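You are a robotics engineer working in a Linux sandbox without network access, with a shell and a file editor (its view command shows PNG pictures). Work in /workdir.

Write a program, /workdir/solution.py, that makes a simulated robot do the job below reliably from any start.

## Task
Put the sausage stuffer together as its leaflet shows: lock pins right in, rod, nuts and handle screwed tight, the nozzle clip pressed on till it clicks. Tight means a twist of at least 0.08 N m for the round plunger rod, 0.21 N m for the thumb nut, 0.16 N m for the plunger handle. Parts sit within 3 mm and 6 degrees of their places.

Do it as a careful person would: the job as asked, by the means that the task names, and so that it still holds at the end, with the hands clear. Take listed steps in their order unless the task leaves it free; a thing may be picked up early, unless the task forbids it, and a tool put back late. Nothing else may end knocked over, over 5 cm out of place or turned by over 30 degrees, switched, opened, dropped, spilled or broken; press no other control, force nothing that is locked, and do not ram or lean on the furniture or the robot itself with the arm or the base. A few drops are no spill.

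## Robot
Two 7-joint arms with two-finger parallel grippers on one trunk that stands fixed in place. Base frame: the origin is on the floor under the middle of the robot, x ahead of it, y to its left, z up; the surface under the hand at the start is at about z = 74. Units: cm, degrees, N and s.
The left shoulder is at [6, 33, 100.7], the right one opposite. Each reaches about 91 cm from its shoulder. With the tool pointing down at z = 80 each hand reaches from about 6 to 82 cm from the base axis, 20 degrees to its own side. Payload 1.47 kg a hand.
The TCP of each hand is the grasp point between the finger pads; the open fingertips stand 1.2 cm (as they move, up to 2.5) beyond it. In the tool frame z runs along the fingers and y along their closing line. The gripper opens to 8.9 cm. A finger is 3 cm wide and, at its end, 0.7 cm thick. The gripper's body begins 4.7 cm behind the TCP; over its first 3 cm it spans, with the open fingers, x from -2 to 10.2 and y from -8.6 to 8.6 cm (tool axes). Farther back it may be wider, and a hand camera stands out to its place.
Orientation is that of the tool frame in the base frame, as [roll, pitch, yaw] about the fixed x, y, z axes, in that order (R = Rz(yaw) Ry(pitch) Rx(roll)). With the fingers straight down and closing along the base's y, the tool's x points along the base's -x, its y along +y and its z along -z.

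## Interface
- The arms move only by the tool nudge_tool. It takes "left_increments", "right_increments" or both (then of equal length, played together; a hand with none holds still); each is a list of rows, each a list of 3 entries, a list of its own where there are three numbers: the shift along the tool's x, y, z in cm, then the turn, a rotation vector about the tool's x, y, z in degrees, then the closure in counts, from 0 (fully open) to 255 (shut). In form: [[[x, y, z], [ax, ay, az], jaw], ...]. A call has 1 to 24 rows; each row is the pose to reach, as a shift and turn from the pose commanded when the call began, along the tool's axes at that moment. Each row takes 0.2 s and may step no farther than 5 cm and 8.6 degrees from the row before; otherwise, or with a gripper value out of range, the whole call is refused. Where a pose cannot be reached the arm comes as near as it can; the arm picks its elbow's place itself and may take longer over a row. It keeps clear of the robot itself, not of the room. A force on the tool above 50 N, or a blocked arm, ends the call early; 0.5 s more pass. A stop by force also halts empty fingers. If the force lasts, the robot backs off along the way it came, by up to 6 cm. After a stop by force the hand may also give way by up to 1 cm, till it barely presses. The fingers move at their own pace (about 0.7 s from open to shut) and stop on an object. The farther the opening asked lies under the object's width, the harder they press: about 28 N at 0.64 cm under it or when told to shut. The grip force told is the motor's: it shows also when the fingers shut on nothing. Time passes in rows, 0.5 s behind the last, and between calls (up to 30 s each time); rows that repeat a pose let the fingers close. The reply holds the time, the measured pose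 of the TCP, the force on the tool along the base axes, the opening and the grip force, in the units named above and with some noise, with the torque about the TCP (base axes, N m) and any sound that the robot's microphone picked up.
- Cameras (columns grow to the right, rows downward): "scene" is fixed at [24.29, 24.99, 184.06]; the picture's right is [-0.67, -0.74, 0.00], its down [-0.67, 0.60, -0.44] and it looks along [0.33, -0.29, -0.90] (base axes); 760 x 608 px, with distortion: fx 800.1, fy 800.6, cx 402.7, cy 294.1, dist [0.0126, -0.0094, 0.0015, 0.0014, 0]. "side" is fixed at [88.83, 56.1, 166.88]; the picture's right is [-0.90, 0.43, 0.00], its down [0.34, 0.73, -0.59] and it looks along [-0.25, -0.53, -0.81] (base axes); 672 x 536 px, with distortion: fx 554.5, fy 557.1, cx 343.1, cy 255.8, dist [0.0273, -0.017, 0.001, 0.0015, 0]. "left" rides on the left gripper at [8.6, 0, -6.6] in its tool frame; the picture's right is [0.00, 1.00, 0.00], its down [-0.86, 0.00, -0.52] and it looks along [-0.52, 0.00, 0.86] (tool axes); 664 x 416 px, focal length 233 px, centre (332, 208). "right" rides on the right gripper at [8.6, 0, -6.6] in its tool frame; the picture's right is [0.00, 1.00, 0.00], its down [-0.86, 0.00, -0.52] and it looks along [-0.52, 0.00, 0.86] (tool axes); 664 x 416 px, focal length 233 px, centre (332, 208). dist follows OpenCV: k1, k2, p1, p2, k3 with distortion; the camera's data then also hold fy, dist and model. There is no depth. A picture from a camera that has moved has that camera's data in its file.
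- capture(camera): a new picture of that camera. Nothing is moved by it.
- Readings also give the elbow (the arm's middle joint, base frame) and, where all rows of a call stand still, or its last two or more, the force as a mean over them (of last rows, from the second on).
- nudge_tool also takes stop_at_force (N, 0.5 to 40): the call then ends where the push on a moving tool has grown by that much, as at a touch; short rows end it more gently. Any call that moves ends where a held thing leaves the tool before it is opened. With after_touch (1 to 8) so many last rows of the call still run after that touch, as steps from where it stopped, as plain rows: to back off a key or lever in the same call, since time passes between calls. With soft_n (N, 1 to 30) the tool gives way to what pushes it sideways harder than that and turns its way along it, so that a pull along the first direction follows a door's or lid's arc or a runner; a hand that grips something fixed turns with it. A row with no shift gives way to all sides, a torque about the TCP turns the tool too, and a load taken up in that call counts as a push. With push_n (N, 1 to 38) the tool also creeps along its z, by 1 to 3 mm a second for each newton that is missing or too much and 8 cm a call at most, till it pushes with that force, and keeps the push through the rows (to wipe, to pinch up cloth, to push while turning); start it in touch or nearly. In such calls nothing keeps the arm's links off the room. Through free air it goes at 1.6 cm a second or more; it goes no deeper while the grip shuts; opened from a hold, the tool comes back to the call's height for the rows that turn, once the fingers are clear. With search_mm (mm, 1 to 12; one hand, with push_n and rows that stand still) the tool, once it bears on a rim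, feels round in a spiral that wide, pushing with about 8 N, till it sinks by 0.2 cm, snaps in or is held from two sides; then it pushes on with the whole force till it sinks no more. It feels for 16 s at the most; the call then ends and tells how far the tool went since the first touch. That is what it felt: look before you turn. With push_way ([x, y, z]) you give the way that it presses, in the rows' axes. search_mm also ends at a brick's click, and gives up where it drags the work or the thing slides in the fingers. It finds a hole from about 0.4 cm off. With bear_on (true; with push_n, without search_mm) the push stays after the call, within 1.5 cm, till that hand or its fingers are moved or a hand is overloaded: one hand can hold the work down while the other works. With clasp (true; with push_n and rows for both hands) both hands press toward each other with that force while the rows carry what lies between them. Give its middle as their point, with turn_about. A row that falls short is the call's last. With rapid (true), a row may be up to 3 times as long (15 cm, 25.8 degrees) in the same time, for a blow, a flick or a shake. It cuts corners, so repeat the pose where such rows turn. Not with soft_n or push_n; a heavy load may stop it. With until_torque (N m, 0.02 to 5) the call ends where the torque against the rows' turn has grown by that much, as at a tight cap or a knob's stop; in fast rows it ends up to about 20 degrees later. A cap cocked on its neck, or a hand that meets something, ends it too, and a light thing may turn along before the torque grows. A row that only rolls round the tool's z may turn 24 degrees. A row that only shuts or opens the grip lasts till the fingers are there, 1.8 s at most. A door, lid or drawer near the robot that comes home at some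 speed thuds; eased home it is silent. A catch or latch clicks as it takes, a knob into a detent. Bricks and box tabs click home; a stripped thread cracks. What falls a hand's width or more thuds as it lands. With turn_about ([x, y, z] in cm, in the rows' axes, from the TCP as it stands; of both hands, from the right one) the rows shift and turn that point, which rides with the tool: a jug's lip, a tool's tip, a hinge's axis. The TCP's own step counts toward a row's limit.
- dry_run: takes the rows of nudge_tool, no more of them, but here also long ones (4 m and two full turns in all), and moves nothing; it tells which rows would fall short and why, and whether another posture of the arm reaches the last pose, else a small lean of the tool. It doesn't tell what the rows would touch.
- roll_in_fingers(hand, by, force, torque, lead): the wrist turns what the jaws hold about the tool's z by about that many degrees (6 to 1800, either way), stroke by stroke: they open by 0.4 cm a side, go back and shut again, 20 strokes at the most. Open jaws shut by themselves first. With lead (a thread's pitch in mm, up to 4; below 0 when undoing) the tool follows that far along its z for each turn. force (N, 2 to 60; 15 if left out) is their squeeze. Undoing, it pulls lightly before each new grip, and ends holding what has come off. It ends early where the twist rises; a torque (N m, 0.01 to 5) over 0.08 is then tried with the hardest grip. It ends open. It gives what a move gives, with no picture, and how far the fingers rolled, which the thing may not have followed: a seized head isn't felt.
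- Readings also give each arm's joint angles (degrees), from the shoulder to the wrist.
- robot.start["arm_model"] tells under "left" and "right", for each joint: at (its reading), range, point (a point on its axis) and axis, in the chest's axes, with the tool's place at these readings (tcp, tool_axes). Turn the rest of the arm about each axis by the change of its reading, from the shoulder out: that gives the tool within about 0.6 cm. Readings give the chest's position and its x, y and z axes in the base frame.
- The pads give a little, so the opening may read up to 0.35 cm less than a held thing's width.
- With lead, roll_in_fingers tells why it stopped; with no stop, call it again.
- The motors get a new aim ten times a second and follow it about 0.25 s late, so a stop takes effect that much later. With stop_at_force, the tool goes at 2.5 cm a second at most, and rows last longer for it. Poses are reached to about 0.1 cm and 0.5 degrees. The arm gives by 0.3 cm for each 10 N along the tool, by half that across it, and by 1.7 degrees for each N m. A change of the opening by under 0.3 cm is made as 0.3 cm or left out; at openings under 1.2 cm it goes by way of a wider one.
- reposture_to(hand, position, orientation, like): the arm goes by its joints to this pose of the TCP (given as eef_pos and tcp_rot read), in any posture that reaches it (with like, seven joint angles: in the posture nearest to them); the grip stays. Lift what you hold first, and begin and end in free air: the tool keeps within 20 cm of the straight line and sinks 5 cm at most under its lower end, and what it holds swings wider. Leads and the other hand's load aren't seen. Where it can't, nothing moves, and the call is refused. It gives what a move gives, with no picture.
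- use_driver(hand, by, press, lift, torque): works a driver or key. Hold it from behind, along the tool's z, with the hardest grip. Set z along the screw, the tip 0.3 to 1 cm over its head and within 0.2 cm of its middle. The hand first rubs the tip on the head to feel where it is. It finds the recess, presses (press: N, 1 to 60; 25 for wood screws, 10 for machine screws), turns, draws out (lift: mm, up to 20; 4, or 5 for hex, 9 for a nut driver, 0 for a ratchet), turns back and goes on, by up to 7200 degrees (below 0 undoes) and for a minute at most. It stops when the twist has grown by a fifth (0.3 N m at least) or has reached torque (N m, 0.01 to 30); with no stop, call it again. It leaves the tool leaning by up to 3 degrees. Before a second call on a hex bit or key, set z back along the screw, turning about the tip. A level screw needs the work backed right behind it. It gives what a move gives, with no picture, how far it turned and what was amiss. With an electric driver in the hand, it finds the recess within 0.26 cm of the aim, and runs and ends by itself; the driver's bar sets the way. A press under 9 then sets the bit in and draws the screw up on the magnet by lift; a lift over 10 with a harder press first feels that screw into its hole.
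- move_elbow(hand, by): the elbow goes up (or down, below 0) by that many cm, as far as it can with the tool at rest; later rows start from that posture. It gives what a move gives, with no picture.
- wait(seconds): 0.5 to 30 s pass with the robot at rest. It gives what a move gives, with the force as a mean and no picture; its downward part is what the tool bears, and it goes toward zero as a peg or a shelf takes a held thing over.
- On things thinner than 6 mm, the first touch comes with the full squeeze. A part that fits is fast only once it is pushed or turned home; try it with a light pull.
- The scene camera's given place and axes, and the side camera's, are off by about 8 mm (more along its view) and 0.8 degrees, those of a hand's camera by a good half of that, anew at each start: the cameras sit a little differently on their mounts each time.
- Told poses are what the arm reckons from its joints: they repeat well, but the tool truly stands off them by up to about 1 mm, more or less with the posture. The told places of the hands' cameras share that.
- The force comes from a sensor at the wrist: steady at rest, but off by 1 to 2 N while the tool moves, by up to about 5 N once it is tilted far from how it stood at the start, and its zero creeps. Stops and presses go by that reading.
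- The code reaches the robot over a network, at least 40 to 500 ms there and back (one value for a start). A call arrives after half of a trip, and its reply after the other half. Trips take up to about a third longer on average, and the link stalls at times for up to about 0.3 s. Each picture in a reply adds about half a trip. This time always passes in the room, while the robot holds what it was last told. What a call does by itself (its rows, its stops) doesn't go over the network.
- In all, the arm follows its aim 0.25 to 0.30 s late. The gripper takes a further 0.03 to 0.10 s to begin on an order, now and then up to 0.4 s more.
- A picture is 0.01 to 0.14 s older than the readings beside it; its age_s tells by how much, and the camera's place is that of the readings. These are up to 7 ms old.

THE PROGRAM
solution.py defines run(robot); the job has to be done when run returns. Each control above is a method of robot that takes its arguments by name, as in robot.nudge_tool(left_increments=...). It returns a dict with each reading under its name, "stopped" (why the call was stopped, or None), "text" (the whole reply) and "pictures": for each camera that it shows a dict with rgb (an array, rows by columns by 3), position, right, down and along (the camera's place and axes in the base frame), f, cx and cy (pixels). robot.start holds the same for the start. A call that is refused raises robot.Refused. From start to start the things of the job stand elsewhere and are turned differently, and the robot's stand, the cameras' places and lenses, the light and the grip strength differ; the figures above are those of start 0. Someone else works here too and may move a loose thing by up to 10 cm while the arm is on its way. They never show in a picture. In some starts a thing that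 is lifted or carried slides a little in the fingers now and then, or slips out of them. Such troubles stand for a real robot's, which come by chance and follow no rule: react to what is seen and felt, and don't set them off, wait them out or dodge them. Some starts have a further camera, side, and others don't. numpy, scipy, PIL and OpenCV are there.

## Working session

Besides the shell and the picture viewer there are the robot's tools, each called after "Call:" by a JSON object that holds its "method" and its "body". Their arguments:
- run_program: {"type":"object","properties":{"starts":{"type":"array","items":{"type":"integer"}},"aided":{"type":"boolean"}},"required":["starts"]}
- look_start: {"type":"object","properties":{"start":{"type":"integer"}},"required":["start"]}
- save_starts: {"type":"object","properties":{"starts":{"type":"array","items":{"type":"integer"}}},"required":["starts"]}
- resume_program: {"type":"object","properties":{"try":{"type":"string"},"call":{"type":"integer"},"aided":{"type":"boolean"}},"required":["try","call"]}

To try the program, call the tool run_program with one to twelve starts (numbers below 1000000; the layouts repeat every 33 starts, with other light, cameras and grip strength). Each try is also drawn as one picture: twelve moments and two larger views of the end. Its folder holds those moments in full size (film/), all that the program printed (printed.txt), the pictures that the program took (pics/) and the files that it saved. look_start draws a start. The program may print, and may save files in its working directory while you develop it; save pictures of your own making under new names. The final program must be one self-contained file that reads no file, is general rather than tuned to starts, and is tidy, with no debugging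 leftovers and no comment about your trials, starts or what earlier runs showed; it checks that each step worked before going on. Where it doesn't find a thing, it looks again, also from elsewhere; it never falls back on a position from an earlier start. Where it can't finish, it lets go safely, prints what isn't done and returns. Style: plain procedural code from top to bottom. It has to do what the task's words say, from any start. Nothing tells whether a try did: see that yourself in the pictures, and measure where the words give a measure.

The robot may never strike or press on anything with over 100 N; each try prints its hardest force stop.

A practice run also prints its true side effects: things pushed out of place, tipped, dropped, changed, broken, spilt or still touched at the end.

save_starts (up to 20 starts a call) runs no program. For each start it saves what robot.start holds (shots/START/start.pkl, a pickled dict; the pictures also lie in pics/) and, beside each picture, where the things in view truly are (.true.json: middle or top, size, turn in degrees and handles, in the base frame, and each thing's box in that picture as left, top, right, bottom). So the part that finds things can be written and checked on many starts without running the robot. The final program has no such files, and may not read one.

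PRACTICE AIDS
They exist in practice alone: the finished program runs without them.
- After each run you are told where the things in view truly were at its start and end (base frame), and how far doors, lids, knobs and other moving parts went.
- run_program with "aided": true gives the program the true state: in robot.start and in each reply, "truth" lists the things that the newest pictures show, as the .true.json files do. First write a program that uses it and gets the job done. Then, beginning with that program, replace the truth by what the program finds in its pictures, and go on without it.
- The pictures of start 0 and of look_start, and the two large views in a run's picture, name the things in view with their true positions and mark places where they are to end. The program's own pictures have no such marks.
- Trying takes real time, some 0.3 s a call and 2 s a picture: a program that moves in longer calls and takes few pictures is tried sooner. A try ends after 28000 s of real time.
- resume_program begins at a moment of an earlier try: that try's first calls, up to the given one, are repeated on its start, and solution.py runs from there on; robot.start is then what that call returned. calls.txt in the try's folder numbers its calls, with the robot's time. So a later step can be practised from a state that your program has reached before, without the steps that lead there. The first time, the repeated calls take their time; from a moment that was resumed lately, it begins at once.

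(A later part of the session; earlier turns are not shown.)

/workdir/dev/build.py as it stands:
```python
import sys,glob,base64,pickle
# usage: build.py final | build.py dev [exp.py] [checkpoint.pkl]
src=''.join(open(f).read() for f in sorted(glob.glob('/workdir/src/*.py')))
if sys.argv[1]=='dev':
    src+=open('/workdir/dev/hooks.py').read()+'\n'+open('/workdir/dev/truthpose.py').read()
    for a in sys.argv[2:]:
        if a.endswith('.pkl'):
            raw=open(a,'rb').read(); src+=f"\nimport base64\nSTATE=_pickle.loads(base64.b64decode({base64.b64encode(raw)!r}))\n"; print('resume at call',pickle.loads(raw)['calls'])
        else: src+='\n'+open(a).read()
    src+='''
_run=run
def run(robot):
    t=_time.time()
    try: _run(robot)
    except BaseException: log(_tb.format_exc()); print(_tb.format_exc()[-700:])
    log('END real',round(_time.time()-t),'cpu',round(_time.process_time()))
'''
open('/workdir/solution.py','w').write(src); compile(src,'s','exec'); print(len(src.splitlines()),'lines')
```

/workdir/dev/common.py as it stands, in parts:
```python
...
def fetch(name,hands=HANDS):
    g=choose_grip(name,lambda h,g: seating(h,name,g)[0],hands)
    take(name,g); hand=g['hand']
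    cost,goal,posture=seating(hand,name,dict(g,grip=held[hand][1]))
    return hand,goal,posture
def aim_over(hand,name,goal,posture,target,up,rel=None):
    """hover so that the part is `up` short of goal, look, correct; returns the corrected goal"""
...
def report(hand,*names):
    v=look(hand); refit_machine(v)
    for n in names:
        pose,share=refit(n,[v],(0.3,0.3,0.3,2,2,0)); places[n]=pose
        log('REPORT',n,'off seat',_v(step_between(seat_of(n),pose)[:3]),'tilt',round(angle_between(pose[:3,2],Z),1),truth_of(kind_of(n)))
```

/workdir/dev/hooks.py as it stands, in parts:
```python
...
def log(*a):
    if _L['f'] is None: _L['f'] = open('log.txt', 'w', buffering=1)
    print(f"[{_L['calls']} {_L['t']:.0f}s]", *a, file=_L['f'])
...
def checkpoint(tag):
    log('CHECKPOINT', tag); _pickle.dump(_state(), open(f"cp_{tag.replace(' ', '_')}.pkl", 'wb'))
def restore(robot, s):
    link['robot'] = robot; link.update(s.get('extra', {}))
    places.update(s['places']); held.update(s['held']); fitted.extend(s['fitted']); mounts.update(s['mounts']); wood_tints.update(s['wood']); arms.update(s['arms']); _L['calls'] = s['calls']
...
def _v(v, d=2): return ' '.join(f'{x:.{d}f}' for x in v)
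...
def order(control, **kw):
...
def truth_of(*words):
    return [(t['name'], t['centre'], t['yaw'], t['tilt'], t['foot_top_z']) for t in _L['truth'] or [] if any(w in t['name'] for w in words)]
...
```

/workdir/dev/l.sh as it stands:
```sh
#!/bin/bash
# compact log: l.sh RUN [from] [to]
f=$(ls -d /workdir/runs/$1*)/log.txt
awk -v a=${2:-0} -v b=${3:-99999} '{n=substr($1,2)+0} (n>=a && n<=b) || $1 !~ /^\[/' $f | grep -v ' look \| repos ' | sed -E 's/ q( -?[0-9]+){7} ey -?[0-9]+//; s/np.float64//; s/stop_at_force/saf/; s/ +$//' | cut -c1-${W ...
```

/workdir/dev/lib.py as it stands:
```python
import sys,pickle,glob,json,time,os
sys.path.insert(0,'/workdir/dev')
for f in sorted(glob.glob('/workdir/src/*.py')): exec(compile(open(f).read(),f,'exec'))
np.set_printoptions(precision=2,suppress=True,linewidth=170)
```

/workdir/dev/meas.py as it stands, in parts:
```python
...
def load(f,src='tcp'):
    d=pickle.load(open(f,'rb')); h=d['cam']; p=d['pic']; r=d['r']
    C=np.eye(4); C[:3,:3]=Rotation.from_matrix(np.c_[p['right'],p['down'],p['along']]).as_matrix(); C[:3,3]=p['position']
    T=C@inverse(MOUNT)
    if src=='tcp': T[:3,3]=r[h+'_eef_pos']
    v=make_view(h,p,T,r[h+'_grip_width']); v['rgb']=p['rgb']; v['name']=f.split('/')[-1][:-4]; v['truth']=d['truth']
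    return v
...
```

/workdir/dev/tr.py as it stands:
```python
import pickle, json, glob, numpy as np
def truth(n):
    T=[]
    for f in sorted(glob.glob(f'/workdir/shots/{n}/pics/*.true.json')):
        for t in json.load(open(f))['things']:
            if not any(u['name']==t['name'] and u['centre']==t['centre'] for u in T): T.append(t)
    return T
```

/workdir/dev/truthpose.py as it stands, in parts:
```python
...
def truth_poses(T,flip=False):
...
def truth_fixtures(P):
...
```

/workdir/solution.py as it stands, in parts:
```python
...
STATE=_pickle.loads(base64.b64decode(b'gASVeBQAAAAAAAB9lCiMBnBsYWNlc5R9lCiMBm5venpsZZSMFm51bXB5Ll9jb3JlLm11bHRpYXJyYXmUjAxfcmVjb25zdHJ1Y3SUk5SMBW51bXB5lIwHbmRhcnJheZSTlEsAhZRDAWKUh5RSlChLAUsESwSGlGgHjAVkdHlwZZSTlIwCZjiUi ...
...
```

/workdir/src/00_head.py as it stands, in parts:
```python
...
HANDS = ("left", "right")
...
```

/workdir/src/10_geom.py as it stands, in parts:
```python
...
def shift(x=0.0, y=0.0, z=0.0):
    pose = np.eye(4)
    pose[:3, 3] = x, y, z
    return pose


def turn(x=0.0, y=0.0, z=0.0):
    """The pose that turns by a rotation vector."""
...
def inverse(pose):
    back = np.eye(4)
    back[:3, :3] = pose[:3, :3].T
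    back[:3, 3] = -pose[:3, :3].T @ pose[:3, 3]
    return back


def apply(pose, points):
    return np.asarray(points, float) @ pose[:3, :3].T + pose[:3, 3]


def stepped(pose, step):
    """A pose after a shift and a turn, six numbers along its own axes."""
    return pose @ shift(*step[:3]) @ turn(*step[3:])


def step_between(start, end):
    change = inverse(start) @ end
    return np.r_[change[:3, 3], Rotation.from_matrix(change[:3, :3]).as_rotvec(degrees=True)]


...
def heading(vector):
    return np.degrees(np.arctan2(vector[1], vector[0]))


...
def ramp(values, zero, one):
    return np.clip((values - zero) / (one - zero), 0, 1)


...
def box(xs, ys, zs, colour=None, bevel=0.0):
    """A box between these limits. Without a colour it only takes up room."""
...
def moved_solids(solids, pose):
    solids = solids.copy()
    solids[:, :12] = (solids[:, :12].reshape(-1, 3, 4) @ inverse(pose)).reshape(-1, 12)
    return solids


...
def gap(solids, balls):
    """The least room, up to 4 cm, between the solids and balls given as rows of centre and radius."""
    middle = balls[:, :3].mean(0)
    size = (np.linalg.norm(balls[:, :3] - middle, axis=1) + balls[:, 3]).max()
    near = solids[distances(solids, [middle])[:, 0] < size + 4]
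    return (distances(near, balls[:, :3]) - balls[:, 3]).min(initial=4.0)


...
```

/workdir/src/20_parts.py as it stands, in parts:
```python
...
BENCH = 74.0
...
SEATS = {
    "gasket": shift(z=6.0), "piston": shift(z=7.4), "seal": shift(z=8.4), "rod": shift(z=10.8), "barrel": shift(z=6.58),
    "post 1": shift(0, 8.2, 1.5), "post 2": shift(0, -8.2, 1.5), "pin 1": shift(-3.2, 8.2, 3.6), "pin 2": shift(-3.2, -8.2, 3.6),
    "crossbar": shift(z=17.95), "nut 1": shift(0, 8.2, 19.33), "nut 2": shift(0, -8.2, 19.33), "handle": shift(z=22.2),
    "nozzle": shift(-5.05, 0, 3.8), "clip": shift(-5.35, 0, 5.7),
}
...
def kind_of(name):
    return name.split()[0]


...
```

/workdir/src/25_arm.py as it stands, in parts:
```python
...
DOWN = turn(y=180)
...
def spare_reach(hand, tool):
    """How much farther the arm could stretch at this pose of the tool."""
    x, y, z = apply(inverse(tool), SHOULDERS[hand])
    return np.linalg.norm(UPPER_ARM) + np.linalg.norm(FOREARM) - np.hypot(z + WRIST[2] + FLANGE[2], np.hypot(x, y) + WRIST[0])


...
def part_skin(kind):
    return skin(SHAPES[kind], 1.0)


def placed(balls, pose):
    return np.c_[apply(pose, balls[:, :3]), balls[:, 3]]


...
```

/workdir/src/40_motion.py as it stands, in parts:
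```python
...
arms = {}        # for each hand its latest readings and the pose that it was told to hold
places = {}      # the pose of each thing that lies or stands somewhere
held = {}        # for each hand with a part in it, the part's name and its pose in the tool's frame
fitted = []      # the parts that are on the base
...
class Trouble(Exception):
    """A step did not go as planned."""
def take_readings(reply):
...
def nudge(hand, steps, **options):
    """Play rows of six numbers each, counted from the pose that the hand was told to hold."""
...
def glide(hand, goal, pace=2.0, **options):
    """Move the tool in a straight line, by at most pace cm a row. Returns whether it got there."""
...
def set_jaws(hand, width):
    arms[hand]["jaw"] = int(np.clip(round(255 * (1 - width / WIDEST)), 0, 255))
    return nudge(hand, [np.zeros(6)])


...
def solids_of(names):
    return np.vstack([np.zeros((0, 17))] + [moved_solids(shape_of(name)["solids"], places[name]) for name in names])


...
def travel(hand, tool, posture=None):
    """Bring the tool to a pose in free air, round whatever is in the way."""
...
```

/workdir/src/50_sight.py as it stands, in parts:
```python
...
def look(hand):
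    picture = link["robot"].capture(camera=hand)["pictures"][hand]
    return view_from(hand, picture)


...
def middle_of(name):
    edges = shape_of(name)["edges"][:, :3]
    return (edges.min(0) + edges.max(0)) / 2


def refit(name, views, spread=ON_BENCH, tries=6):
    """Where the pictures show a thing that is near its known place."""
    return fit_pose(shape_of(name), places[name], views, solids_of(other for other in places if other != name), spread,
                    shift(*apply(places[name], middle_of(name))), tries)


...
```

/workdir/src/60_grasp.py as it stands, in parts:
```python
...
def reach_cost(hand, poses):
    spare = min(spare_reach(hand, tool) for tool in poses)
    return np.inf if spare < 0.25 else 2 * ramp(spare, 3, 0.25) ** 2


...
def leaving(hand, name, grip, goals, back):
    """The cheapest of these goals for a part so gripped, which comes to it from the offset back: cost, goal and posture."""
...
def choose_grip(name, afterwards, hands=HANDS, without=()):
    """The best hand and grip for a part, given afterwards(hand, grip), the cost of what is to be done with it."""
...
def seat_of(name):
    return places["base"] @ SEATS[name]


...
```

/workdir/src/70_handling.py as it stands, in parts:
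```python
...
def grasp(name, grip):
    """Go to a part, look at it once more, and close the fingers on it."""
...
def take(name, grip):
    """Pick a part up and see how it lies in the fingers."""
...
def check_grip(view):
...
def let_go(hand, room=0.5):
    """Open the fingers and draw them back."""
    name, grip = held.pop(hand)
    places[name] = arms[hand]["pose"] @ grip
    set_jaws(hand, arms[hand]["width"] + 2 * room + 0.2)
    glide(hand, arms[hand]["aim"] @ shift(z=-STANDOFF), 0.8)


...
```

```bash
cd /workdir; cat >> src/70_handling.py <<'E'


def free_spots(name, keep_free):
    """Poses on the open bench for a part that lies as it does now, the handiest first."""
    solids, pose = np.vstack([solids_of(other for other in places if other != name), keep_free]), places[name]
    middle = apply(pose, middle_of(name))
    lying = shift(z=BENCH - apply(pose, part_skin(kind_of(name))[:, :3])[:, 2].min()) @ shift(-middle[0], -middle[1]) @ pose
    spots = []
    for x, y, yaw in itertools.product(range(36, 70, 3), range(-39, 40, 3), (0, 45, -45, 90)):
        spot = shift(x, y) @ turn(z=yaw) @ lying
        balls = placed(part_skin(kind_of(name)), spot)
        if balls[:, 0].min() > 32 and (yaw == 0 or kind_of(name) == "crossbar"):
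            room = gap(solids, balls)
            if room > 1.5:
                spots.append((2 * (4 - room) + (np.hypot(x - 48, y - np.clip(middle[1], -20, 20)) + abs(yaw) / 10) / 10, spot))
    return [spot for _, spot in sorted(spots, key=lambda pair: pair[0])[:8]]


def put_aside(name, keep_free):
    """Move a loose part to a free spot."""
    spots = free_spots(name, keep_free)
    grip = choose_grip(name, lambda hand, grip: leaving(hand, name, grip, spots, 2.5 * Z)[0])
    if grip is None:
        raise Trouble(f"the {name} cannot be moved out of the way")
    hand = grip["hand"]
    _, spot, posture = leaving(hand, name, grip, spots, 2.5 * Z)
    take(name, grip)
    travel(hand, shift(z=2.5) @ spot @ inverse(held[hand][1]), posture)
    check_grip(look(hand))
    glide(hand, shift(z=0.6) @ spot @ inverse(held[hand][1]), 0.8)
    glide(hand, shift(z=-0.3) @ spot @ inverse(held[hand][1]), 0.2, stop_at_force=3)
    let_go(hand)
    places[name] = spot
    places[name] = refit(name, [look(hand)])[0]


def swept_by_base(goal):
    step = step_between(places["base"], goal)
    plate = box((-6.6, 6.6), (-10.8, 10.8), (0, 6))["solids"]
    return np.vstack([moved_solids(plate, stepped(places["base"], step * share)) for share in np.linspace(0, 1, 5)])


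def in_the_way(solids, room):
    return [name for name in places if name != "base" and gap(solids, placed(part_skin(kind_of(name)), places[name])) < room]


def base_goal():
    """Where both hands reach down on to the finished stuffer, with the least clearing up to get it there."""
    best = np.inf, None
    for x, y in itertools.product(range(56, 67), range(-8, 11)):
        goal = shift(x, y, places["base"][2, 3])
        cost = np.linalg.norm(goal[:2, 3] - places["base"][:2, 3]) / 10
        cost += sum(1.5 * ramp(spare_reach(hand, goal @ shift(z=28) @ DOWN), 4.5, 0.5) ** 2 + reach_cost(hand, [goal @ shift(z=28) @ DOWN]) for hand in HANDS)
        if cost < best[0]:
            swept = swept_by_base(goal)
            cost += sum(1 if name in SEATS else 0.5 for name in in_the_way(swept, 2.2)) + 99 * any(name not in SEATS for name in in_the_way(swept, 0.8))
            best = min(best, (cost, goal), key=lambda pair: pair[0])
    return best[1]


def bring_base_near():
    """The base is too heavy to lift, so it is slid along the bench."""
    goal = base_goal()
    swept = swept_by_base(goal)
    for name in in_the_way(swept, 2.2):
        if name in SEATS:
            put_aside(name, swept)
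    way = [stepped(places["base"], step_between(places["base"], goal) * share) for share in (0.25, 0.5, 0.75, 1)]
    grip = choose_grip("base", lambda hand, grip: sum(leaving(hand, "base", grip, [pose], 0 * Z)[0] for pose in way) / 4)
    if grip is None:
        raise Trouble("no hand can slide the base nearer")
    hand = grip["hand"]
    grasp("base", grip)
    held[hand] = "base", inverse(arms[hand]["pose"]) @ places.pop("base")
    glide(hand, goal @ inverse(held[hand][1]), 0.6)
    let_go(hand)
    places["base"][2, 3] = goal[2, 3]
    places["base"] = refit("base", [look(hand)])[0]
E
cat > tmp/t4.py <<'E'
exec(open('/workdir/dev/lib.py').read())
exec(open('/workdir/dev/truthpose.py').read())
from tr import truth
def load_start(n):
    s=pickle.load(open(f'shots/{n}/start.pkl','rb')); take_readings(s)
    P=truth_poses(truth(n)); places.clear(); places.update(P); places.update(truth_fixtures(P))
if __name__=='__main__':
  for n in range(33):
    load_start(n); t=time.time()
    g=base_goal(); sw=swept_by_base(g); t1=time.time()-t
    print(n,len(places),places['base'][:2,3],round(heading(places['base'][:3,0])),'->',g[:2,3],in_the_way(sw,2.2),in_the_way(sw,0.8),round(t1,1))
E
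python3 tmp/t4.py
```

```text
0 20 [73.5  1.7] 9 -> [59.  0.] ['pin 2', 'nut 2'] ['pin 2', 'nut 2'] 0.5
1 20 [65.7  8.1] -8 -> [59.  2.] ['pin 2', 'nut 2', 'gasket'] ['pin 2', 'nut 2', 'gasket'] 0.6
2 20 [70.1  8. ] -2 -> [57.  5.] ['pin 1', 'pin 2', 'nut 1'] ['pin 1', 'pin 2', 'nut 1'] 0.6
3 20 [69.2 -1.9] -1 -> [59.  0.] ['pin 1', 'pin 2', 'nut 2'] ['pin 1', 'pin 2', 'nut 2'] 0.6
4 20 [69.6 -3.6] 7 -> [60. -3.] ['pin 1', 'pin 2', 'nut 2'] ['pin 1', 'pin 2', 'nut 2'] 0.6
5 20 [66.2  8.2] -2 -> [57.  7.] ['pin 1', 'pin 2', 'nut 2', 'rails'] ['pin 1', 'pin 2', 'nut 2'] 0.6
6 20 [68.7  1.6] -6 -> [61.  0.] ['pin 2', 'nut 2', 'barrel'] ['pin 2'] 0.6
7 20 [70.1  6.1] 4 -> [61.  0.] ['pin 2', 'nut 1', 'nut 2', 'gasket'] ['pin 2', 'nut 1', 'nut 2', 'gasket'] 0.6
8 20 [64.7 -1.8] 2 -> [60.  0.] ['pin 1', 'pin 2'] ['pin 1'] 0.5
9 20 [67.9  9.9] -3 -> [56.  8.] ['pin 1', 'pin 2', 'nut 2', 'rails'] ['pin 1', 'pin 2', 'nut 2'] 0.6
10 20 [67.3  7.6] -3 -> [56.  7.] ['pin 1', 'pin 2', 'rack'] ['pin 1', 'pin 2'] 0.5
11 20 [66.2  8. ] 0 -> [56.  6.] ['pin 1', 'pin 2', 'nut 1'] ['pin 1', 'pin 2', 'nut 1'] 0.5
12 20 [67.9  8.5] 3 -> [57.  4.] ['pin 2', 'nut 1'] ['pin 2', 'nut 1'] 0.5
13 20 [66.4  8.1] -2 -> [63.  0.] ['gasket', 'barrel', 'rails'] ['barrel'] 0.6
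14 20 [71.5  9.4] 5 -> [56.  7.] ['pin 1', 'pin 2', 'nut 2'] ['pin 1', 'pin 2', 'nut 2'] 0.6
15 20 [68.2  9.5] -6 -> [59.  1.] ['nut 1', 'nut 2', 'crossbar'] ['nut 1', 'nut 2', 'crossbar'] 0.6
16 20 [72.4  7.3] -4 -> [56. 10.] ['handle', 'pin 1', 'pin 2', 'nut 2', 'gasket', 'rails', 'rack'] ['handle', 'pin 1', 'pin 2', 'nut 2'] 0.6
17 20 [67.8  1.6] -3 -> [58.  2.] ['pin 1', 'pin 2', 'nut 1'] ['pin 1', 'pin 2', 'nut 1'] 0.6
18 20 [67.8 -3.2] -4 -> [59. -1.] ['pin 1', 'pin 2'] ['pin 1', 'pin 2'] 0.5
19 20 [65.1  6.6] -3 -> [56.  7.] ['pin 1', 'pin 2'] ['pin 1', 'pin 2'] 0.5
20 20 [69.2  2.7] 0 -> [56.  6.] ['clip', 'pin 1', 'pin 2', 'nut 1'] ['clip', 'pin 1', 'pin 2', 'nut 1'] 0.6
21 20 [68.   9.1] -22 -> [56.  8.] ['pin 1', 'pin 2', 'rails', 'leaflet'] ['pin 1', 'pin 2', 'leaflet'] 0.6
22 20 [70.2  8. ] 5 -> [56.  7.] ['pin 1', 'pin 2', 'nut 1', 'nut 2'] ['pin 1', 'pin 2', 'nut 1', 'nut 2'] 0.6
23 20 [66.7 -3.5] 1 -> [59.  0.] ['pin 1', 'pin 2', 'nut 1', 'nut 2'] ['pin 1', 'pin 2', 'nut 1', 'nut 2'] 0.6
24 20 [68.1  5.3] -1 -> [61.  0.] ['pin 1', 'pin 2', 'rails'] ['pin 1', 'pin 2'] 0.6
25 20 [66.7  8.4] -1 -> [56.  6.] ['clip', 'pin 2', 'nut 1', 'nut 2'] ['clip', 'pin 2', 'nut 1', 'nut 2'] 0.6
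26 20 [65.   6.7] 2 -> [56.  7.] ['pin 2', 'rails'] ['pin 2'] 0.4
27 20 [66.4  9. ] -8 -> [56.  5.] ['pin 1', 'pin 2', 'crossbar'] ['pin 1', 'pin 2', 'crossbar'] 0.5
28 20 [65.3  8.2] 2 -> [56.  8.] ['pin 1', 'pin 2', 'nut 2'] ['pin 1', 'pin 2', 'nut 2'] 0.6
29 20 [67.9  7.2] 3 -> [58.  7.] ['pin 1', 'pin 2', 'rack'] ['pin 2'] 0.6
30 20 [67.4  9.9] -6 -> [61.  3.] ['nut 1', 'crossbar'] ['nut 1', 'crossbar'] 0.6
31 20 [65.8  7.6] 1 -> [58.  6.] ['nut 1', 'pin 2'] ['nut 1', 'pin 2'] 0.6
32 20 [66.7  2.3] 1 -> [59.  1.] ['pin 2', 'nut 1'] ['pin 2', 'nut 1'] 0.5
```

```bash
cd /workdir; cat > dev/exp2.py <<'E'
def run(robot):
    restore(robot,STATE)
    bring_base_near(); log(truth_of('base'))
    checkpoint('dragged')
    for name,target,up,down in (('gasket','base',0.3,0.7),('piston','base',0.5,0.3),('seal','piston',0.3,0.7)):
        hand,goal,posture=fetch(name)
        goal,way=aim_over(hand,name,goal,posture,target,up)
        glide(hand,shift(z=-down)@goal@inverse(held[hand][1]),0.15,stop_at_force=3)
        let_go(hand,0.2)
        places[name]=seat_of(name)
        report(hand,name); fitted.append(name)
        checkpoint(name+'_done')
    name='rod'
    hand,goal,posture=fetch(name)
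    checkpoint(name+'_held')
    goal,way=aim_over(hand,name,goal,posture,'piston',1.7)
    checkpoint(name+'_over')
    glide(hand,shift(z=1.35)@goal@inverse(held[hand][1]),0.15,stop_at_force=3)
    glide(hand,shift(z=-0.1)@goal@inverse(held[hand][1]),0.1,stop_at_force=3)
    log('rod at',_v(step_between(seat_of(name),arms[hand]['pose']@held[hand][1])[:3]))
    look(hand); log(truth_of('rod','piston'))
    checkpoint(name+'_on')
    r=order('roll_in_fingers',hand=hand,by=360,lead=1.0,torque=0.12); log(r['text'][-900:])
    look(hand); log(truth_of('rod','piston'))
    r=order('roll_in_fingers',hand=hand,by=1080,lead=1.0,torque=0.12); log(r['text'][-400:])
    look(hand); log(truth_of('rod','piston'))
    checkpoint(name+'_free')
E
python3 dev/build.py dev dev/common.py dev/exp2.py runs/006_start8/cp_cal.pkl
```

```text
resume at call 17
1332 lines
```

Call:
{"method": "resume_program", "body": {"try": "006_start8", "call": 17, "aided": true}}

```text
start 8: the program ran to its end; ended at 269 s after 123 calls; force stops 0; side effects: none; picture: runs/009_start8/film.png
truly, at the start (base frame, cm): stuffer base middle [64.7, -1.8, 77.7], turned -88.0 degrees; yellow gasket middle [46.8, -21.9, 75.5], turned -89.0 degrees; white piston middle [77.7, -36.5, 76.3], turned 137.0 degrees; blue seal middle [47.0, -33.4, 75.6], turned -89.0 degrees; steel barrel middle [72.5, -21.4, 79.0], turned -95.0 degrees; square post middle [73.2, 25.0, 84.3], turned -92.0 degrees; lock pin middle [51.5, 10.1, 74.8], turned -97.0 degrees; square post middle [72.9, 15.0, 84.3], turned -92.0 degrees; lock pin middle [50.0, 2.2, 74.8], turned -73.0 degrees; red crossbar middle [62.6, -26.7, 74.7], turned -93.0 degrees; white nozzle middle [54.0, 35.0, 76.8], turned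 -125.0 degrees; thumb nut middle [45.6, -4.8, 74.9], turned 36.0 degrees; thumb nut middle [49.8, -12.8, 74.9], turned -94.0 degrees; round plunger rod middle [73.0, 20.0, 81.1], turned -92.0 degrees; plunger handle middle [64.7, 18.5, 75.1], turned -76.0 degrees; nozzle clip middle [40.8, 20.2, 74.7], turned -23.0 degrees
truly, at the end (base frame, cm): stuffer base middle [60.7, -0.9, 77.7], turned -89.0 degrees; yellow gasket middle [60.7, -0.9, 80.3], turned -166.0 degrees; white piston middle [61.0, -0.6, 83.7], turned 129.0 degrees; blue seal middle [61.0, -0.6, 82.8], turned -22.0 degrees; steel barrel middle [72.5, -21.4, 79.0], turned -95.0 degrees; square post middle [73.2, 25.0, 84.3], turned -92.0 degrees; lock pin middle [51.0, 18.1, 74.8], turned -96.0 degrees; square post middle [72.9, 15.0, 84.3], turned -92.0 degrees; lock pin middle [45.1, 9.1, 74.8], turned -72.0 degrees; red crossbar middle [62.6, -26.7, 74.7], turned -93.0 degrees; white nozzle middle [54.0, 35.0, 76.8], turned -125.0 degrees; thumb nut middle [45.6, -4.8, 74.9], turned 36.0 degrees; thumb nut middle [49.8, -12.8, 74.9], turned -94.0 degrees; round plunger rod middle [61.0, -0.6, 91.4], turned -163.0 degrees; plunger handle middle [64.7, 18.5, 75.1], turned -76.0 degrees; nozzle clip middle [40.8, 20.2, 74.7], turned -23.0 degrees
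```

```bash
cd /workdir; W=260 dev/l.sh 009 | grep -v 'nudge.*r j[0-9]* *[0-9]' | cut -c1-260
```

```text
[17 0s] grip pin 1 ('left', '49.91 10.29 76.67 | 180.0 0.0 -7.0', (0.08)) cpu 0.0
[21 39s] refit pin 1 48.98 10.42 74.80 | -0.0 0.0 -8.3 moved -0.04 -0.04 0.00 share 0.82
[26 44s] held pin 1 change 0.02 0.03 -0.03 0.04 -0.17 0.67 share 0.69
[28 45s] held pin 1 change 0.02 0.00 -0.04 0.04 -0.16 0.09 share 0.67
[33 51s] refit pin 1 48.47 18.34 74.82 | 0.0 -0.0 -7.8 moved -0.05 0.00 0.00 share 0.81
[33 51s] grip pin 2 ('left', '48.47 1.73 76.67 | 180.0 0.0 17.0', (0.25)) cpu 0.1
[36 54s] refit pin 2 47.52 1.49 74.80 | -0.0 -0.0 15.5 moved -0.07 -0.04 0.00 share 0.78
[41 59s] held pin 2 change -0.01 0.03 -0.00 0.01 0.55 1.31 share 0.73
[43 61s] held pin 2 change 0.00 -0.00 -0.00 0.02 0.22 0.13 share 0.74
[48 67s] refit pin 2 42.66 8.27 74.82 | 0.0 0.0 18.3 moved 0.03 0.06 0.00 share 0.78
[48 67s] grip base ('right', '64.60 -1.84 81.67 | -180.0 0.0 76.7', (0.13)) cpu 0.2
[52 73s] refit base 64.72 -1.83 73.94 | -0.0 0.0 1.7 moved 0.13 0.01 0.01 share 0.79
[59 85s] refit base 60.80 -0.96 73.94 | -0.6 -0.3 0.4 moved -0.05 -0.00 0.01 share 0.74
[59 85s] [('stuffer base', [60.7, -0.9, 77.7], -89.0, 0, [74.0, 81.4])]
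[59 85s] CHECKPOINT dragged
[59 85s] grip gasket ('right', '51.06 -21.83 77.78 | 180.0 0.0 91.0', (3.52)) cpu 0.7
[62 89s] refit gasket 46.90 -21.85 75.20 | 0.0 -0.0 1.0 moved 0.10 0.05 -0.01 share 0.74
[67 95s] held gasket change 0.03 0.01 0.09 0.61 -0.31 0.07 share 0.83
[71 100s] held gasket change 0.02 0.04 -0.01 0.68 0.26 0.07 share 0.78
[71 100s] machine moved 0.01 0.00 -0.02 0.00 -0.00 0.09 share 0.74
[71 100s] err 0.02 0.07 0.06 0.48 0.62 -0.10 [('yellow gasket', [60.8, -0.8, 82.2], -166.0, 1, [81.9, 82.6])]
[73 101s] held gasket change -0.01 0.01 0.02 0.21 0.11 -0.00 share 0.79
[73 101s] machine moved 0.02 0.01 -0.01 0.00 -0.00 0.01 share 0.76
[73 101s] err 0.01 -0.04 0.02 0.19 0.13 -0.21 [('yellow gasket', [60.7, -0.8, 82.2], -166.0, 1, [81.8, 82.6])]
[77 106s] machine moved 0.01 -0.04 0.02 0.00 0.00 -0.10 share 0.79
[77 106s] refit gasket 60.80 -0.97 79.91 | 0.5 -0.6 0.5 moved 0.00 -0.09 0.00 share 0.57
[77 106s] REPORT gasket off seat -0.00 -0.04 -0.02 tilt 0.7 [('yellow gasket', [60.7, -0.9, 80.3], -166.0, 0, [80.0, 80.6])]
[77 106s] CHECKPOINT gasket_done
[77 106s] grip piston ('right', '77.55 -36.50 79.00 | 180.0 -15.0 2.0', (0.39)) cpu 0.1
[81 111s] refit piston 77.78 -36.58 74.00 | 0.0 -0.0 -133.0 moved 0.08 -0.08 -0.00 share 0.72
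[86 118s] held piston change -0.01 0.03 0.03 -0.08 -0.35 -0.25 share 0.82
[91 126s] held piston change -0.00 0.00 -0.03 0.09 0.37 0.12 share 0.71
[91 126s] machine moved -0.12 0.12 -0.01 0.00 0.00 -0.28 share 0.84
[91 126s] err 0.05 -0.16 0.03 0.10 0.31 -0.03 [('white piston', [60.8, -0.9, 84.2], -75.0, 1, [81.8, 86.5])]
[93 127s] held piston change 0.00 -0.00 -0.02 -0.01 0.23 -0.01 share 0.72
[93 127s] machine moved 0.02 -0.01 -0.02 0.00 0.00 -0.04 share 0.85
[93 127s] err 0.00 0.01 0.00 0.28 0.46 0.02 [('white piston', [60.7, -0.8, 84.1], -75.0, 1, [81.8, 86.5])]
[97 132s] machine moved -0.03 0.04 -0.01 0.00 0.00 0.07 share 0.82
[97 132s] refit piston 60.69 -0.72 81.39 | 0.3 0.3 0.1 moved 0.03 0.05 0.08 share 0.81
[97 132s] REPORT piston off seat 0.03 0.04 0.09 tilt 0.4 [('white piston', [60.7, -0.8, 83.7], -75.0, 0, [81.4, 86.0])]
[97 132s] CHECKPOINT piston_done
[97 132s] grip seal ('right', '50.05 -35.09 77.92 | 180.0 0.0 61.0', (4.11)) cpu 0.4
[100 136s] refit seal 47.06 -33.41 75.20 | 0.0 -0.0 1.0 moved 0.06 -0.01 -0.01 share 0.85
[105 142s] held seal change -0.03 0.03 0.14 0.34 -0.41 -0.02 share 0.85
[109 148s] held seal change -0.03 -0.00 0.05 0.39 -0.39 -0.03 share 0.83
[109 148s] machine moved 0.01 -0.18 -0.01 -0.00 0.00 -0.26 share 0.70
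[109 148s] refit piston 60.70 -0.95 81.39 | 0.3 0.3 -0.2 moved 0.00 -0.05 -0.00 share 0.43
[109 148s] err -0.14 -0.21 -0.07 -0.25 0.43 0.38 [('blue seal', [60.6, -0.8, 84.3], 134.0, 1, [83.8, 84.8])]
[111 150s] held seal change -0.01 -0.00 0.02 0.18 -0.08 0.01 share 0.81
[111 150s] machine moved 0.01 0.02 0.02 -0.00 0.00 -0.04 share 0.71
[111 150s] refit piston 60.72 -0.95 81.41 | 0.3 0.3 -0.2 moved 0.01 -0.02 0.00 share 0.44
[111 150s] err -0.03 -0.01 0.05 0.02 0.24 -0.18 [('blue seal', [60.7, -1.0, 84.4], 134.0, 1, [83.9, 84.9])]
[115 155s] machine moved 0.03 -0.05 -0.00 0.00 0.00 -0.09 share 0.64
[115 155s] refit seal 60.98 -0.89 82.74 | 3.3 -1.2 -0.2 moved 0.30 0.00 0.42 share 0.84
[115 155s] REPORT seal off seat 0.28 0.08 0.42 tilt 3.5 [('blue seal', [61.0, -0.9, 83.2], 134.0, 7, [82.2, 84.3])]
[115 155s] CHECKPOINT seal_done
[115 155s] grip rod ('left', '73.00 20.00 86.95 | 180.0 0.0 103.0', (0.48)) cpu 0.3
[120 164s] refit rod 72.99 19.90 74.75 | -0.0 0.0 -2.0 moved -0.01 -0.10 0.00 share 0.91
[125 170s] held rod change 0.04 0.05 0.01 0.41 0.32 -0.07 share 0.76
[125 170s] CHECKPOINT rod_held
[131 177s] held rod change 0.01 -0.01 0.02 0.04 -0.39 0.00 share 0.82
[131 177s] machine moved -0.06 0.14 -0.01 0.00 0.00 0.59 share 0.77
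[131 177s] refit piston 60.94 -0.78 81.40 | 0.3 0.3 0.3 moved 0.25 0.08 -0.00 share 0.86
[131 177s] err 0.17 -0.29 0.01 -0.41 -0.00 -0.66 [('round plunger rod', [60.7, -0.9, 92.8], -165.0, 1, [86.5, 99.2])]
[133 178s] held rod change -0.01 0.00 0.00 -0.05 0.13 0.00 share 0.85
[133 178s] machine moved 0.00 -0.03 0.00 0.00 0.00 0.01 share 0.82
[133 178s] refit piston 60.95 -0.83 81.40 | 0.3 0.3 0.3 moved 0.01 -0.02 0.00 share 0.86
[133 178s] err -0.02 0.04 0.09 0.34 0.04 -0.07 [('round plunger rod', [60.9, -0.6, 92.9], -164.0, 1, [86.6, 99.3])]
[133 178s] CHECKPOINT rod_over
[135 183s] rod at 0.25 0.12 0.67
[136 183s] [('white piston', [60.9, -0.7, 83.7], -75.0, 1, [81.4, 86.1]), ('round plunger rod', [60.9, -0.6, 91.8], -164.0, 1, [85.4, 98.2])]
[136 183s] CHECKPOINT rod_on
[137 201s] roll_ l  {'by': 360, 'lead': 1.0, 'torque': 0.12} 60.78 -0.58 97.52 | -179.1 0.1 -150.0 F 0.7 -0.2 0.3 T 0.03 0.10 -0.01 w 2.21 0.0   ['fingers rolled: 360.0', 'strokes: 3']
[137 201s] t: 201.1
left_eef_pos: [60.78, -0.58, 97.52]
left_tcp_rot: [-179.1, 0.1, -150.0]
left_wrist_force: [0.7, -0.2, 0.3]
left_mean force: [0.63, -0.28, 0.68]
left_torque: [0.03, 0.1, -0.01]
left_grip_width: 2.21
left_grip_force: 0.0
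left_joint angles: [12.5, 38.4, 30.7, 66.3, -18.6, 79.1, -109.2]
left_elbow: [26.7, 25.69, 120.8]
right_eef_pos: [34.03, -31.35, 104.01]
right_tcp_rot: [-179.8, 0.1, 0.0]
right_wrist_force: [-0.1, -0.6, -0.1]
right_mean force: [-0.08, -0.48, -0.15]
right_torque: [0.1, -0.01, 0.0]
right_grip_width: 1.55
right_grip_force: 0.1
right_joint angles: [0.8, -39.4, 1.7, 138.8, 1.3, 80.7, 1.9]
right_elbow: [-8.6, -32.99, 126.7]
chest position: [-0.01, 0.0, 100.66]
chest axes: [[1.0, 0.0, 0.0], [0.0, 1.0, 0.0], [0.0, 0.0, 1.0]]
fingers rolled: 360.0
strokes: 3
[138 201s] [('white piston', [60.7, -0.9, 83.7], -147.0, 0, [81.4, 86.0]), ('round plunger rod', [60.7, -0.9, 91.7], -164.0, 0, [85.3, 98.0])]
[139 269s] roll_ l  {'by': 1080, 'lead': 1.0, 'torque': 0.12} 60.85 -0.59 97.33 | -179.3 -0.9 -150.8 F 0.5 -0.1 0.3 T 0.02 0.08 -0.01 w 2.21 0.0   ['fingers rolled: 1080.0', 'strokes: 7']
[139 269s] [-179.8, 0.1, 0.0]
right_wrist_force: [0.1, 0.0, -0.3]
right_mean force: [0.03, -0.01, -0.35]
right_torque: [0.01, 0.0, 0.0]
right_grip_width: 1.55
right_grip_force: 0.1
right_joint angles: [0.8, -39.4, 1.7, 138.8, 1.3, 80.7, 1.9]
right_elbow: [-8.6, -32.99, 126.7]
chest position: [-0.01, 0.0, 100.66]
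chest axes: [[1.0, 0.0, 0.0], [0.0, 1.0, 0.0], [0.0, 0.0, 1.0]]
fingers rolled: 1080.0
strokes: 7
[140 269s] [('white piston', [61.0, -0.6, 83.7], 129.0, 0, [81.4, 86.0]), ('round plunger rod', [61.0, -0.6, 91.4], -163.0, 0, [85.1, 97.8])]
[140 269s] CHECKPOINT rod_free
[140 269s] END real 419 cpu 10
```

```bash
cd /workdir; dev/l.sh 009 53 58; dev/l.sh 009 112 114;  dev/l.sh 009 134 135; cat > dev/exp2.py <<'E'
def run(robot):
    restore(robot,STATE); hand='left'
    for k in range(2):
        r=order('roll_in_fingers',hand=hand,by=900,lead=1.0,torque=0.12); log(r['text'][r['text'].index('chest axes')+60:])
        look(hand); log(truth_of('rod','piston'))
        checkpoint(f'r{k}')
E
python3 dev/build.py dev dev/common.py dev/exp2.py runs/009_start8/cp_rod_free.pkl
```

```text
[53 75s] nudge r 1r j0  64.72 -1.79 85.72 | -179.9 0.0 76.6 F -0.2 -0.6 -0.5 T 0.09 -0.02 -0.01 w 8.88 0.0
[54 77s] nudge r 8r j0 {'saf': 8} 64.74 -1.84 81.72 | -179.8 0.0 76.6 F 0.0 -0.4 -0.2 T 0.06 0.01 -0.01 w 8.88 0.0
[55 79s] nudge r 1r j255  64.69 -1.82 81.70 | -179.6 0.1 76.7 F -2.4 -1.4 1.5 T 0.22 0.58 0.35 w 8.0 28.1
[56 81s] nudge r 9r j255  60.77 -0.87 81.64 | 179.9 0.5 74.8 F 9.4 -5.4 -0.1 T -0.19 -0.49 0.44 w 8.0 28.3
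[57 83s] nudge r 1r j0  60.76 -0.87 81.64 | 180.0 0.5 74.9 F 0.0 -0.5 -0.2 T 0.07 0.00 -0.01 w 8.88 0.0
[58 85s] nudge r 7r j0  59.97 -0.01 86.73 | -179.5 0.0 74.9 F -0.2 -0.5 -0.3 T 0.07 -0.03 -0.01 w 8.88 0.1
left_eef_pos: [60.78, -0.58, 97.52]
left_tcp_rot: [-179.1, 0.1, -150.0]
left_wrist_force: [0.7, -0.2, 0.3]
left_mean force: [0.63, -0.28, 0.68]
left_torque: [0.03, 0.1, -0.01]
left_grip_width: 2.21
left_grip_force: 0.0
left_joint angles: [12.5, 38.4, 30.7, 66.3, -18.6, 79.1, -109.2]
left_elbow: [26.7, 25.69, 120.8]
right_eef_pos: [34.03, -31.35, 104.01]
right_tcp_rot: [-179.8, 0.1, 0.0]
right_wrist_force: [-0.1, -0.6, -0.1]
right_mean force: [-0.08, -0.48, -0.15]
right_torque: [0.1, -0.01, 0.0]
right_grip_width: 1.55
right_grip_force: 0.1
right_joint angles: [0.8, -39.4, 1.7, 138.8, 1.3, 80.7, 1.9]
right_elbow: [-8.6, -32.99, 126.7]
chest position: [-0.01, 0.0, 100.66]
chest axes: [[1.0, 0.0, 0.0], [0.0, 1.0, 0.0], [0.0, 0.0, 1.0]]
fingers rolled: 360.0
strokes: 3
right_wrist_force: [0.1, 0.0, -0.3]
right_mean force: [0.03, -0.01, -0.35]
right_torque: [0.01, 0.0, 0.0]
right_grip_width: 1.55
right_grip_force: 0.1
right_joint angles: [0.8, -39.4, 1.7, 138.8, 1.3, 80.7, 1.9]
right_elbow: [-8.6, -32.99, 126.7]
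chest position: [-0.01, 0.0, 100.66]
chest axes: [[1.0, 0.0, 0.0], [0.0, 1.0, 0.0], [0.0, 0.0, 1.0]]
fingers rolled: 1080.0
strokes: 7
[112 152s] nudge r 7r j255 {'saf': 3} 57.35 -1.74 86.01 | 179.5 -1.4 -75.3 F -0.1 0.0 1.0 T 0.09 -0.05 0.01 w 0.97 28.0  STOP row 7 (right hand): force as was asked; the commanded pose now lies on the row's lin
[113 153s] nudge r 1r j210  57.30 -1.88 86.00 | 179.5 -1.4 -75.3 F -0.2 -0.4 -0.2 T 0.06 -0.03 0.00 w 1.55 0.2
[114 155s] nudge r 7r j210  57.39 -1.72 90.98 | 179.5 -1.4 -75.3 F -0.1 -0.5 -0.2 T 0.07 -0.02 0.00 w 1.55 0.1
left_eef_pos: [60.78, -0.58, 97.52]
left_tcp_rot: [-179.1, 0.1, -150.0]
left_wrist_force: [0.7, -0.2, 0.3]
left_mean force: [0.63, -0.28, 0.68]
left_torque: [0.03, 0.1, -0.01]
left_grip_width: 2.21
left_grip_force: 0.0
left_joint angles: [12.5, 38.4, 30.7, 66.3, -18.6, 79.1, -109.2]
left_elbow: [26.7, 25.69, 120.8]
right_eef_pos: [34.03, -31.35, 104.01]
right_tcp_rot: [-179.8, 0.1, 0.0]
right_wrist_force: [-0.1, -0.6, -0.1]
right_mean force: [-0.08, -0.48, -0.15]
right_torque: [0.1, -0.01, 0.0]
right_grip_width: 1.55
right_grip_force: 0.1
right_joint angles: [0.8, -39.4, 1.7, 138.8, 1.3, 80.7, 1.9]
right_elbow: [-8.6, -32.99, 126.7]
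chest position: [-0.01, 0.0, 100.66]
chest axes: [[1.0, 0.0, 0.0], [0.0, 1.0, 0.0], [0.0, 0.0, 1.0]]
fingers rolled: 360.0
strokes: 3
right_wrist_force: [0.1, 0.0, -0.3]
right_mean force: [0.03, -0.01, -0.35]
right_torque: [0.01, 0.0, 0.0]
right_grip_width: 1.55
right_grip_force: 0.1
right_joint angles: [0.8, -39.4, 1.7, 138.8, 1.3, 80.7, 1.9]
right_elbow: [-8.6, -32.99, 126.7]
chest position: [-0.01, 0.0, 100.66]
chest axes: [[1.0, 0.0, 0.0], [0.0, 1.0, 0.0], [0.0, 0.0, 1.0]]
fingers rolled: 1080.0
strokes: 7
[134 180s] nudge l 3r j255 {'saf': 3} 60.87 -0.56 98.32 | 179.0 0.0 30.2 F 0.5 -0.3 -0.8 T 0.04 0.08 -0.01 w 1.41 27.8
[135 183s] nudge l 15r j255 {'saf': 3} 60.79 -0.56 97.59 | 179.1 -0.1 30.2 F 0.6 -0.4 0.7 T 0.09 0.09 -0.01 w 1.41 27.5  STOP row 11 (left hand): force as was asked; the commanded pose now lies on the row's lin
[135 183s] rod at 0.25 0.12 0.67
left_eef_pos: [60.78, -0.58, 97.52]
left_tcp_rot: [-179.1, 0.1, -150.0]
left_wrist_force: [0.7, -0.2, 0.3]
left_mean force: [0.63, -0.28, 0.68]
left_torque: [0.03, 0.1, -0.01]
left_grip_width: 2.21
left_grip_force: 0.0
left_joint angles: [12.5, 38.4, 30.7, 66.3, -18.6, 79.1, -109.2]
left_elbow: [26.7, 25.69, 120.8]
right_eef_pos: [34.03, -31.35, 104.01]
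right_tcp_rot: [-179.8, 0.1, 0.0]
right_wrist_force: [-0.1, -0.6, -0.1]
right_mean force: [-0.08, -0.48, -0.15]
right_torque: [0.1, -0.01, 0.0]
right_grip_width: 1.55
right_grip_force: 0.1
right_joint angles: [0.8, -39.4, 1.7, 138.8, 1.3, 80.7, 1.9]
right_elbow: [-8.6, -32.99, 126.7]
chest position: [-0.01, 0.0, 100.66]
chest axes: [[1.0, 0.0, 0.0], [0.0, 1.0, 0.0], [0.0, 0.0, 1.0]]
fingers rolled: 360.0
strokes: 3
right_wrist_force: [0.1, 0.0, -0.3]
right_mean force: [0.03, -0.01, -0.35]
right_torque: [0.01, 0.0, 0.0]
right_grip_width: 1.55
right_grip_force: 0.1
right_joint angles: [0.8, -39.4, 1.7, 138.8, 1.3, 80.7, 1.9]
right_elbow: [-8.6, -32.99, 126.7]
chest position: [-0.01, 0.0, 100.66]
chest axes: [[1.0, 0.0, 0.0], [0.0, 1.0, 0.0], [0.0, 0.0, 1.0]]
fingers rolled: 1080.0
strokes: 7
resume at call 140
1311 lines
```

Call:
{"method": "resume_program", "body": {"try": "009_start8", "call": 140, "aided": true}}

```text
start 8: the program ran to its end; ended at 383 s after 4 calls; force stops 0; side effects: none; picture: runs/010_start8/film.png
truly, at the start (base frame, cm): stuffer base middle [64.7, -1.8, 77.7], turned -88.0 degrees; yellow gasket middle [46.8, -21.9, 75.5], turned -89.0 degrees; white piston middle [77.7, -36.5, 76.3], turned 137.0 degrees; blue seal middle [47.0, -33.4, 75.6], turned -89.0 degrees; steel barrel middle [72.5, -21.4, 79.0], turned -95.0 degrees; square post middle [73.2, 25.0, 84.3], turned -92.0 degrees; lock pin middle [51.5, 10.1, 74.8], turned -97.0 degrees; square post middle [72.9, 15.0, 84.3], turned -92.0 degrees; lock pin middle [50.0, 2.2, 74.8], turned -73.0 degrees; red crossbar middle [62.6, -26.7, 74.7], turned -93.0 degrees; white nozzle middle [54.0, 35.0, 76.8], turned -125.0 degrees; thumb nut middle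 [45.6, -4.8, 74.9], turned 36.0 degrees; thumb nut middle [49.8, -12.8, 74.9], turned -94.0 degrees; round plunger rod middle [73.0, 20.0, 81.1], turned -92.0 degrees; plunger handle middle [64.7, 18.5, 75.1], turned -76.0 degrees; nozzle clip middle [40.8, 20.2, 74.7], turned -23.0 degrees
truly, at the end (base frame, cm): stuffer base middle [60.7, -0.9, 77.7], turned -89.0 degrees; yellow gasket middle [60.7, -0.9, 80.3], turned -166.0 degrees; white piston middle [61.2, -0.6, 83.7], turned -93.0 degrees; blue seal middle [61.2, -0.6, 82.8], turned 116.0 degrees; steel barrel middle [72.5, -21.4, 79.0], turned -95.0 degrees; square post middle [73.2, 25.0, 84.3], turned -92.0 degrees; lock pin middle [51.0, 18.1, 74.8], turned -96.0 degrees; square post middle [72.9, 15.0, 84.3], turned -92.0 degrees; lock pin middle [45.1, 9.1, 74.8], turned -72.0 degrees; red crossbar middle [62.6, -26.7, 74.7], turned -93.0 degrees; white nozzle middle [54.0, 35.0, 76.8], turned -125.0 degrees; thumb nut middle [45.6, -4.8, 74.9], turned 36.0 degrees; thumb nut middle [49.8, -12.8, 74.9], turned -94.0 degrees; round plunger rod middle [61.2, -0.6, 91.2], turned -162.0 degrees; plunger handle middle [64.7, 18.5, 75.1], turned -76.0 degrees; nozzle clip middle [40.8, 20.2, 74.7], turned -23.0 degrees
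```

```bash
cd /workdir; W=360 dev/l.sh 010
```

```text
[141 326s] roll_ l  {'by': 900, 'lead': 1.0, 'torque': 0.12} 60.80 -0.59 97.19 | -180.0 -1.1 -151.3 F 0.3 0.1 -0.2 T -0.01 0.05 -0.01 w 2.21 0.0   ['fingers rolled: 900.0', 'strokes: 6']
[141 326s] 0]]
fingers rolled: 900.0
strokes: 6
[142 326s] [('white piston', [60.8, -0.6, 83.7], 73.0, 0, [81.4, 86.0]), ('round plunger rod', [60.8, -0.6, 91.2], 18.0, 0, [84.8, 97.5])]
[142 326s] CHECKPOINT r0
[143 383s] roll_ l  {'by': 900, 'lead': 1.0, 'torque': 0.12} 60.94 -0.77 97.21 | 179.5 -1.4 -151.6 F 0.0 -0.1 -0.2 T 0.03 0.00 -0.01 w 2.21 0.0   ['fingers rolled: 900.0', 'strokes: 6']
[143 383s] 0]]
fingers rolled: 900.0
strokes: 6
[144 383s] [('white piston', [61.2, -0.6, 83.7], -93.0, 0, [81.4, 86.0]), ('round plunger rod', [61.2, -0.6, 91.2], -162.0, 0, [84.8, 97.5])]
[144 383s] CHECKPOINT r1
[144 383s] END real 220 cpu 1
```

```bash
cd /workdir; sed -i 's/(n>=a \&\& n<=b) || $1 !~ \/^\\\[\/'"'"'/$1 ~ \/^\\[[0-9]\/ {on=(n>=a \&\& n<=b)} on'"'"'/' dev/l.sh; cat dev/l.sh | head -5; cat > dev/exp2.py <<'E'
def run(robot):
    restore(robot,STATE); hand='left'
    arms[hand]['aim']=arms[hand]['pose']
    set_jaws(hand,0)
    def st():
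        look(hand); t=truth_of('rod','piston'); log('   piston',t[0][1],t[0][2],'rod',t[1][2],t[1][4],'rel',(t[1][2]-t[0][2])%360)
    st()
    for n in (3,8,14,20,26):
        nudge(hand,[np.r_[0,0,0,0,0,2.0*k] for k in range(1,13)],push_n=n,until_torque=0.16)
        st()
    checkpoint('t')
E
python3 dev/build.py dev dev/common.py dev/exp2.py runs/010_start8/cp_r1.pkl
```

```text
#!/bin/bash
# compact log: l.sh RUN [from] [to]
f=$(ls -d /workdir/runs/$1*)/log.txt
awk -v a=${2:-0} -v b=${3:-99999} '{n=substr($1,2)+0} $1 ~ /^\[[0-9]/ {on=(n>=a && n<=b)} on' $f | grep -v ' look \| repos ' | sed -E 's/ q( -?[0-9]+){7} ey -?[0-9]+//; s/np.float64//; s/stop_at_force/saf/; s/ +$//' | cut -c1-${W:-210}
resume at call 144
1316 lines
```

Call:
{"method": "resume_program", "body": {"try": "010_start8", "call": 144, "aided": true}}

```text
start 8: the program ran to its end; ended at 399 s after 12 calls; force stops 0; side effects: stuffer rod is still touched; picture: runs/011_start8/film.png
truly, at the start (base frame, cm): stuffer base middle [64.7, -1.8, 77.7], turned -88.0 degrees; yellow gasket middle [46.8, -21.9, 75.5], turned -89.0 degrees; white piston middle [77.7, -36.5, 76.3], turned 137.0 degrees; blue seal middle [47.0, -33.4, 75.6], turned -89.0 degrees; steel barrel middle [72.5, -21.4, 79.0], turned -95.0 degrees; square post middle [73.2, 25.0, 84.3], turned -92.0 degrees; lock pin middle [51.5, 10.1, 74.8], turned -97.0 degrees; square post middle [72.9, 15.0, 84.3], turned -92.0 degrees; lock pin middle [50.0, 2.2, 74.8], turned -73.0 degrees; red crossbar middle [62.6, -26.7, 74.7], turned -93.0 degrees; white nozzle middle [54.0, 35.0, 76.8], turned -125.0 degrees; thumb nut middle [45.6, -4.8, 74.9], turned 36.0 degrees; thumb nut middle [49.8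, -12.8, 74.9], turned -94.0 degrees; round plunger rod middle [73.0, 20.0, 81.1], turned -92.0 degrees; plunger handle middle [64.7, 18.5, 75.1], turned -76.0 degrees; nozzle clip middle [40.8, 20.2, 74.7], turned -23.0 degrees
truly, at the end (base frame, cm): stuffer base middle [60.7, -0.9, 77.7], turned -89.0 degrees; yellow gasket middle [60.7, -0.9, 80.3], turned -166.0 degrees; white piston middle [61.1, -1.0, 83.7], turned -127.0 degrees; blue seal middle [61.1, -1.0, 82.8], turned 82.0 degrees; steel barrel middle [72.5, -21.4, 79.0], turned -95.0 degrees; square post middle [73.2, 25.0, 84.3], turned -92.0 degrees; lock pin middle [51.0, 18.1, 74.8], turned -96.0 degrees; square post middle [72.9, 15.0, 84.3], turned -92.0 degrees; lock pin middle [45.1, 9.1, 74.8], turned -72.0 degrees; red crossbar middle [62.6, -26.7, 74.7], turned -93.0 degrees; white nozzle middle [54.0, 35.0, 76.8], turned -125.0 degrees; thumb nut middle [45.6, -4.8, 74.9], turned 36.0 degrees; thumb nut middle [49.8, -12.8, 74.9], turned -94.0 degrees; round plunger rod middle [61.1, -1.0, 91.2], turned 150.0 degrees; plunger handle middle [64.7, 18.5, 75.1], turned -76.0 degrees; nozzle clip middle [40.8, 20.2, 74.7], turned -23.0 degrees
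```

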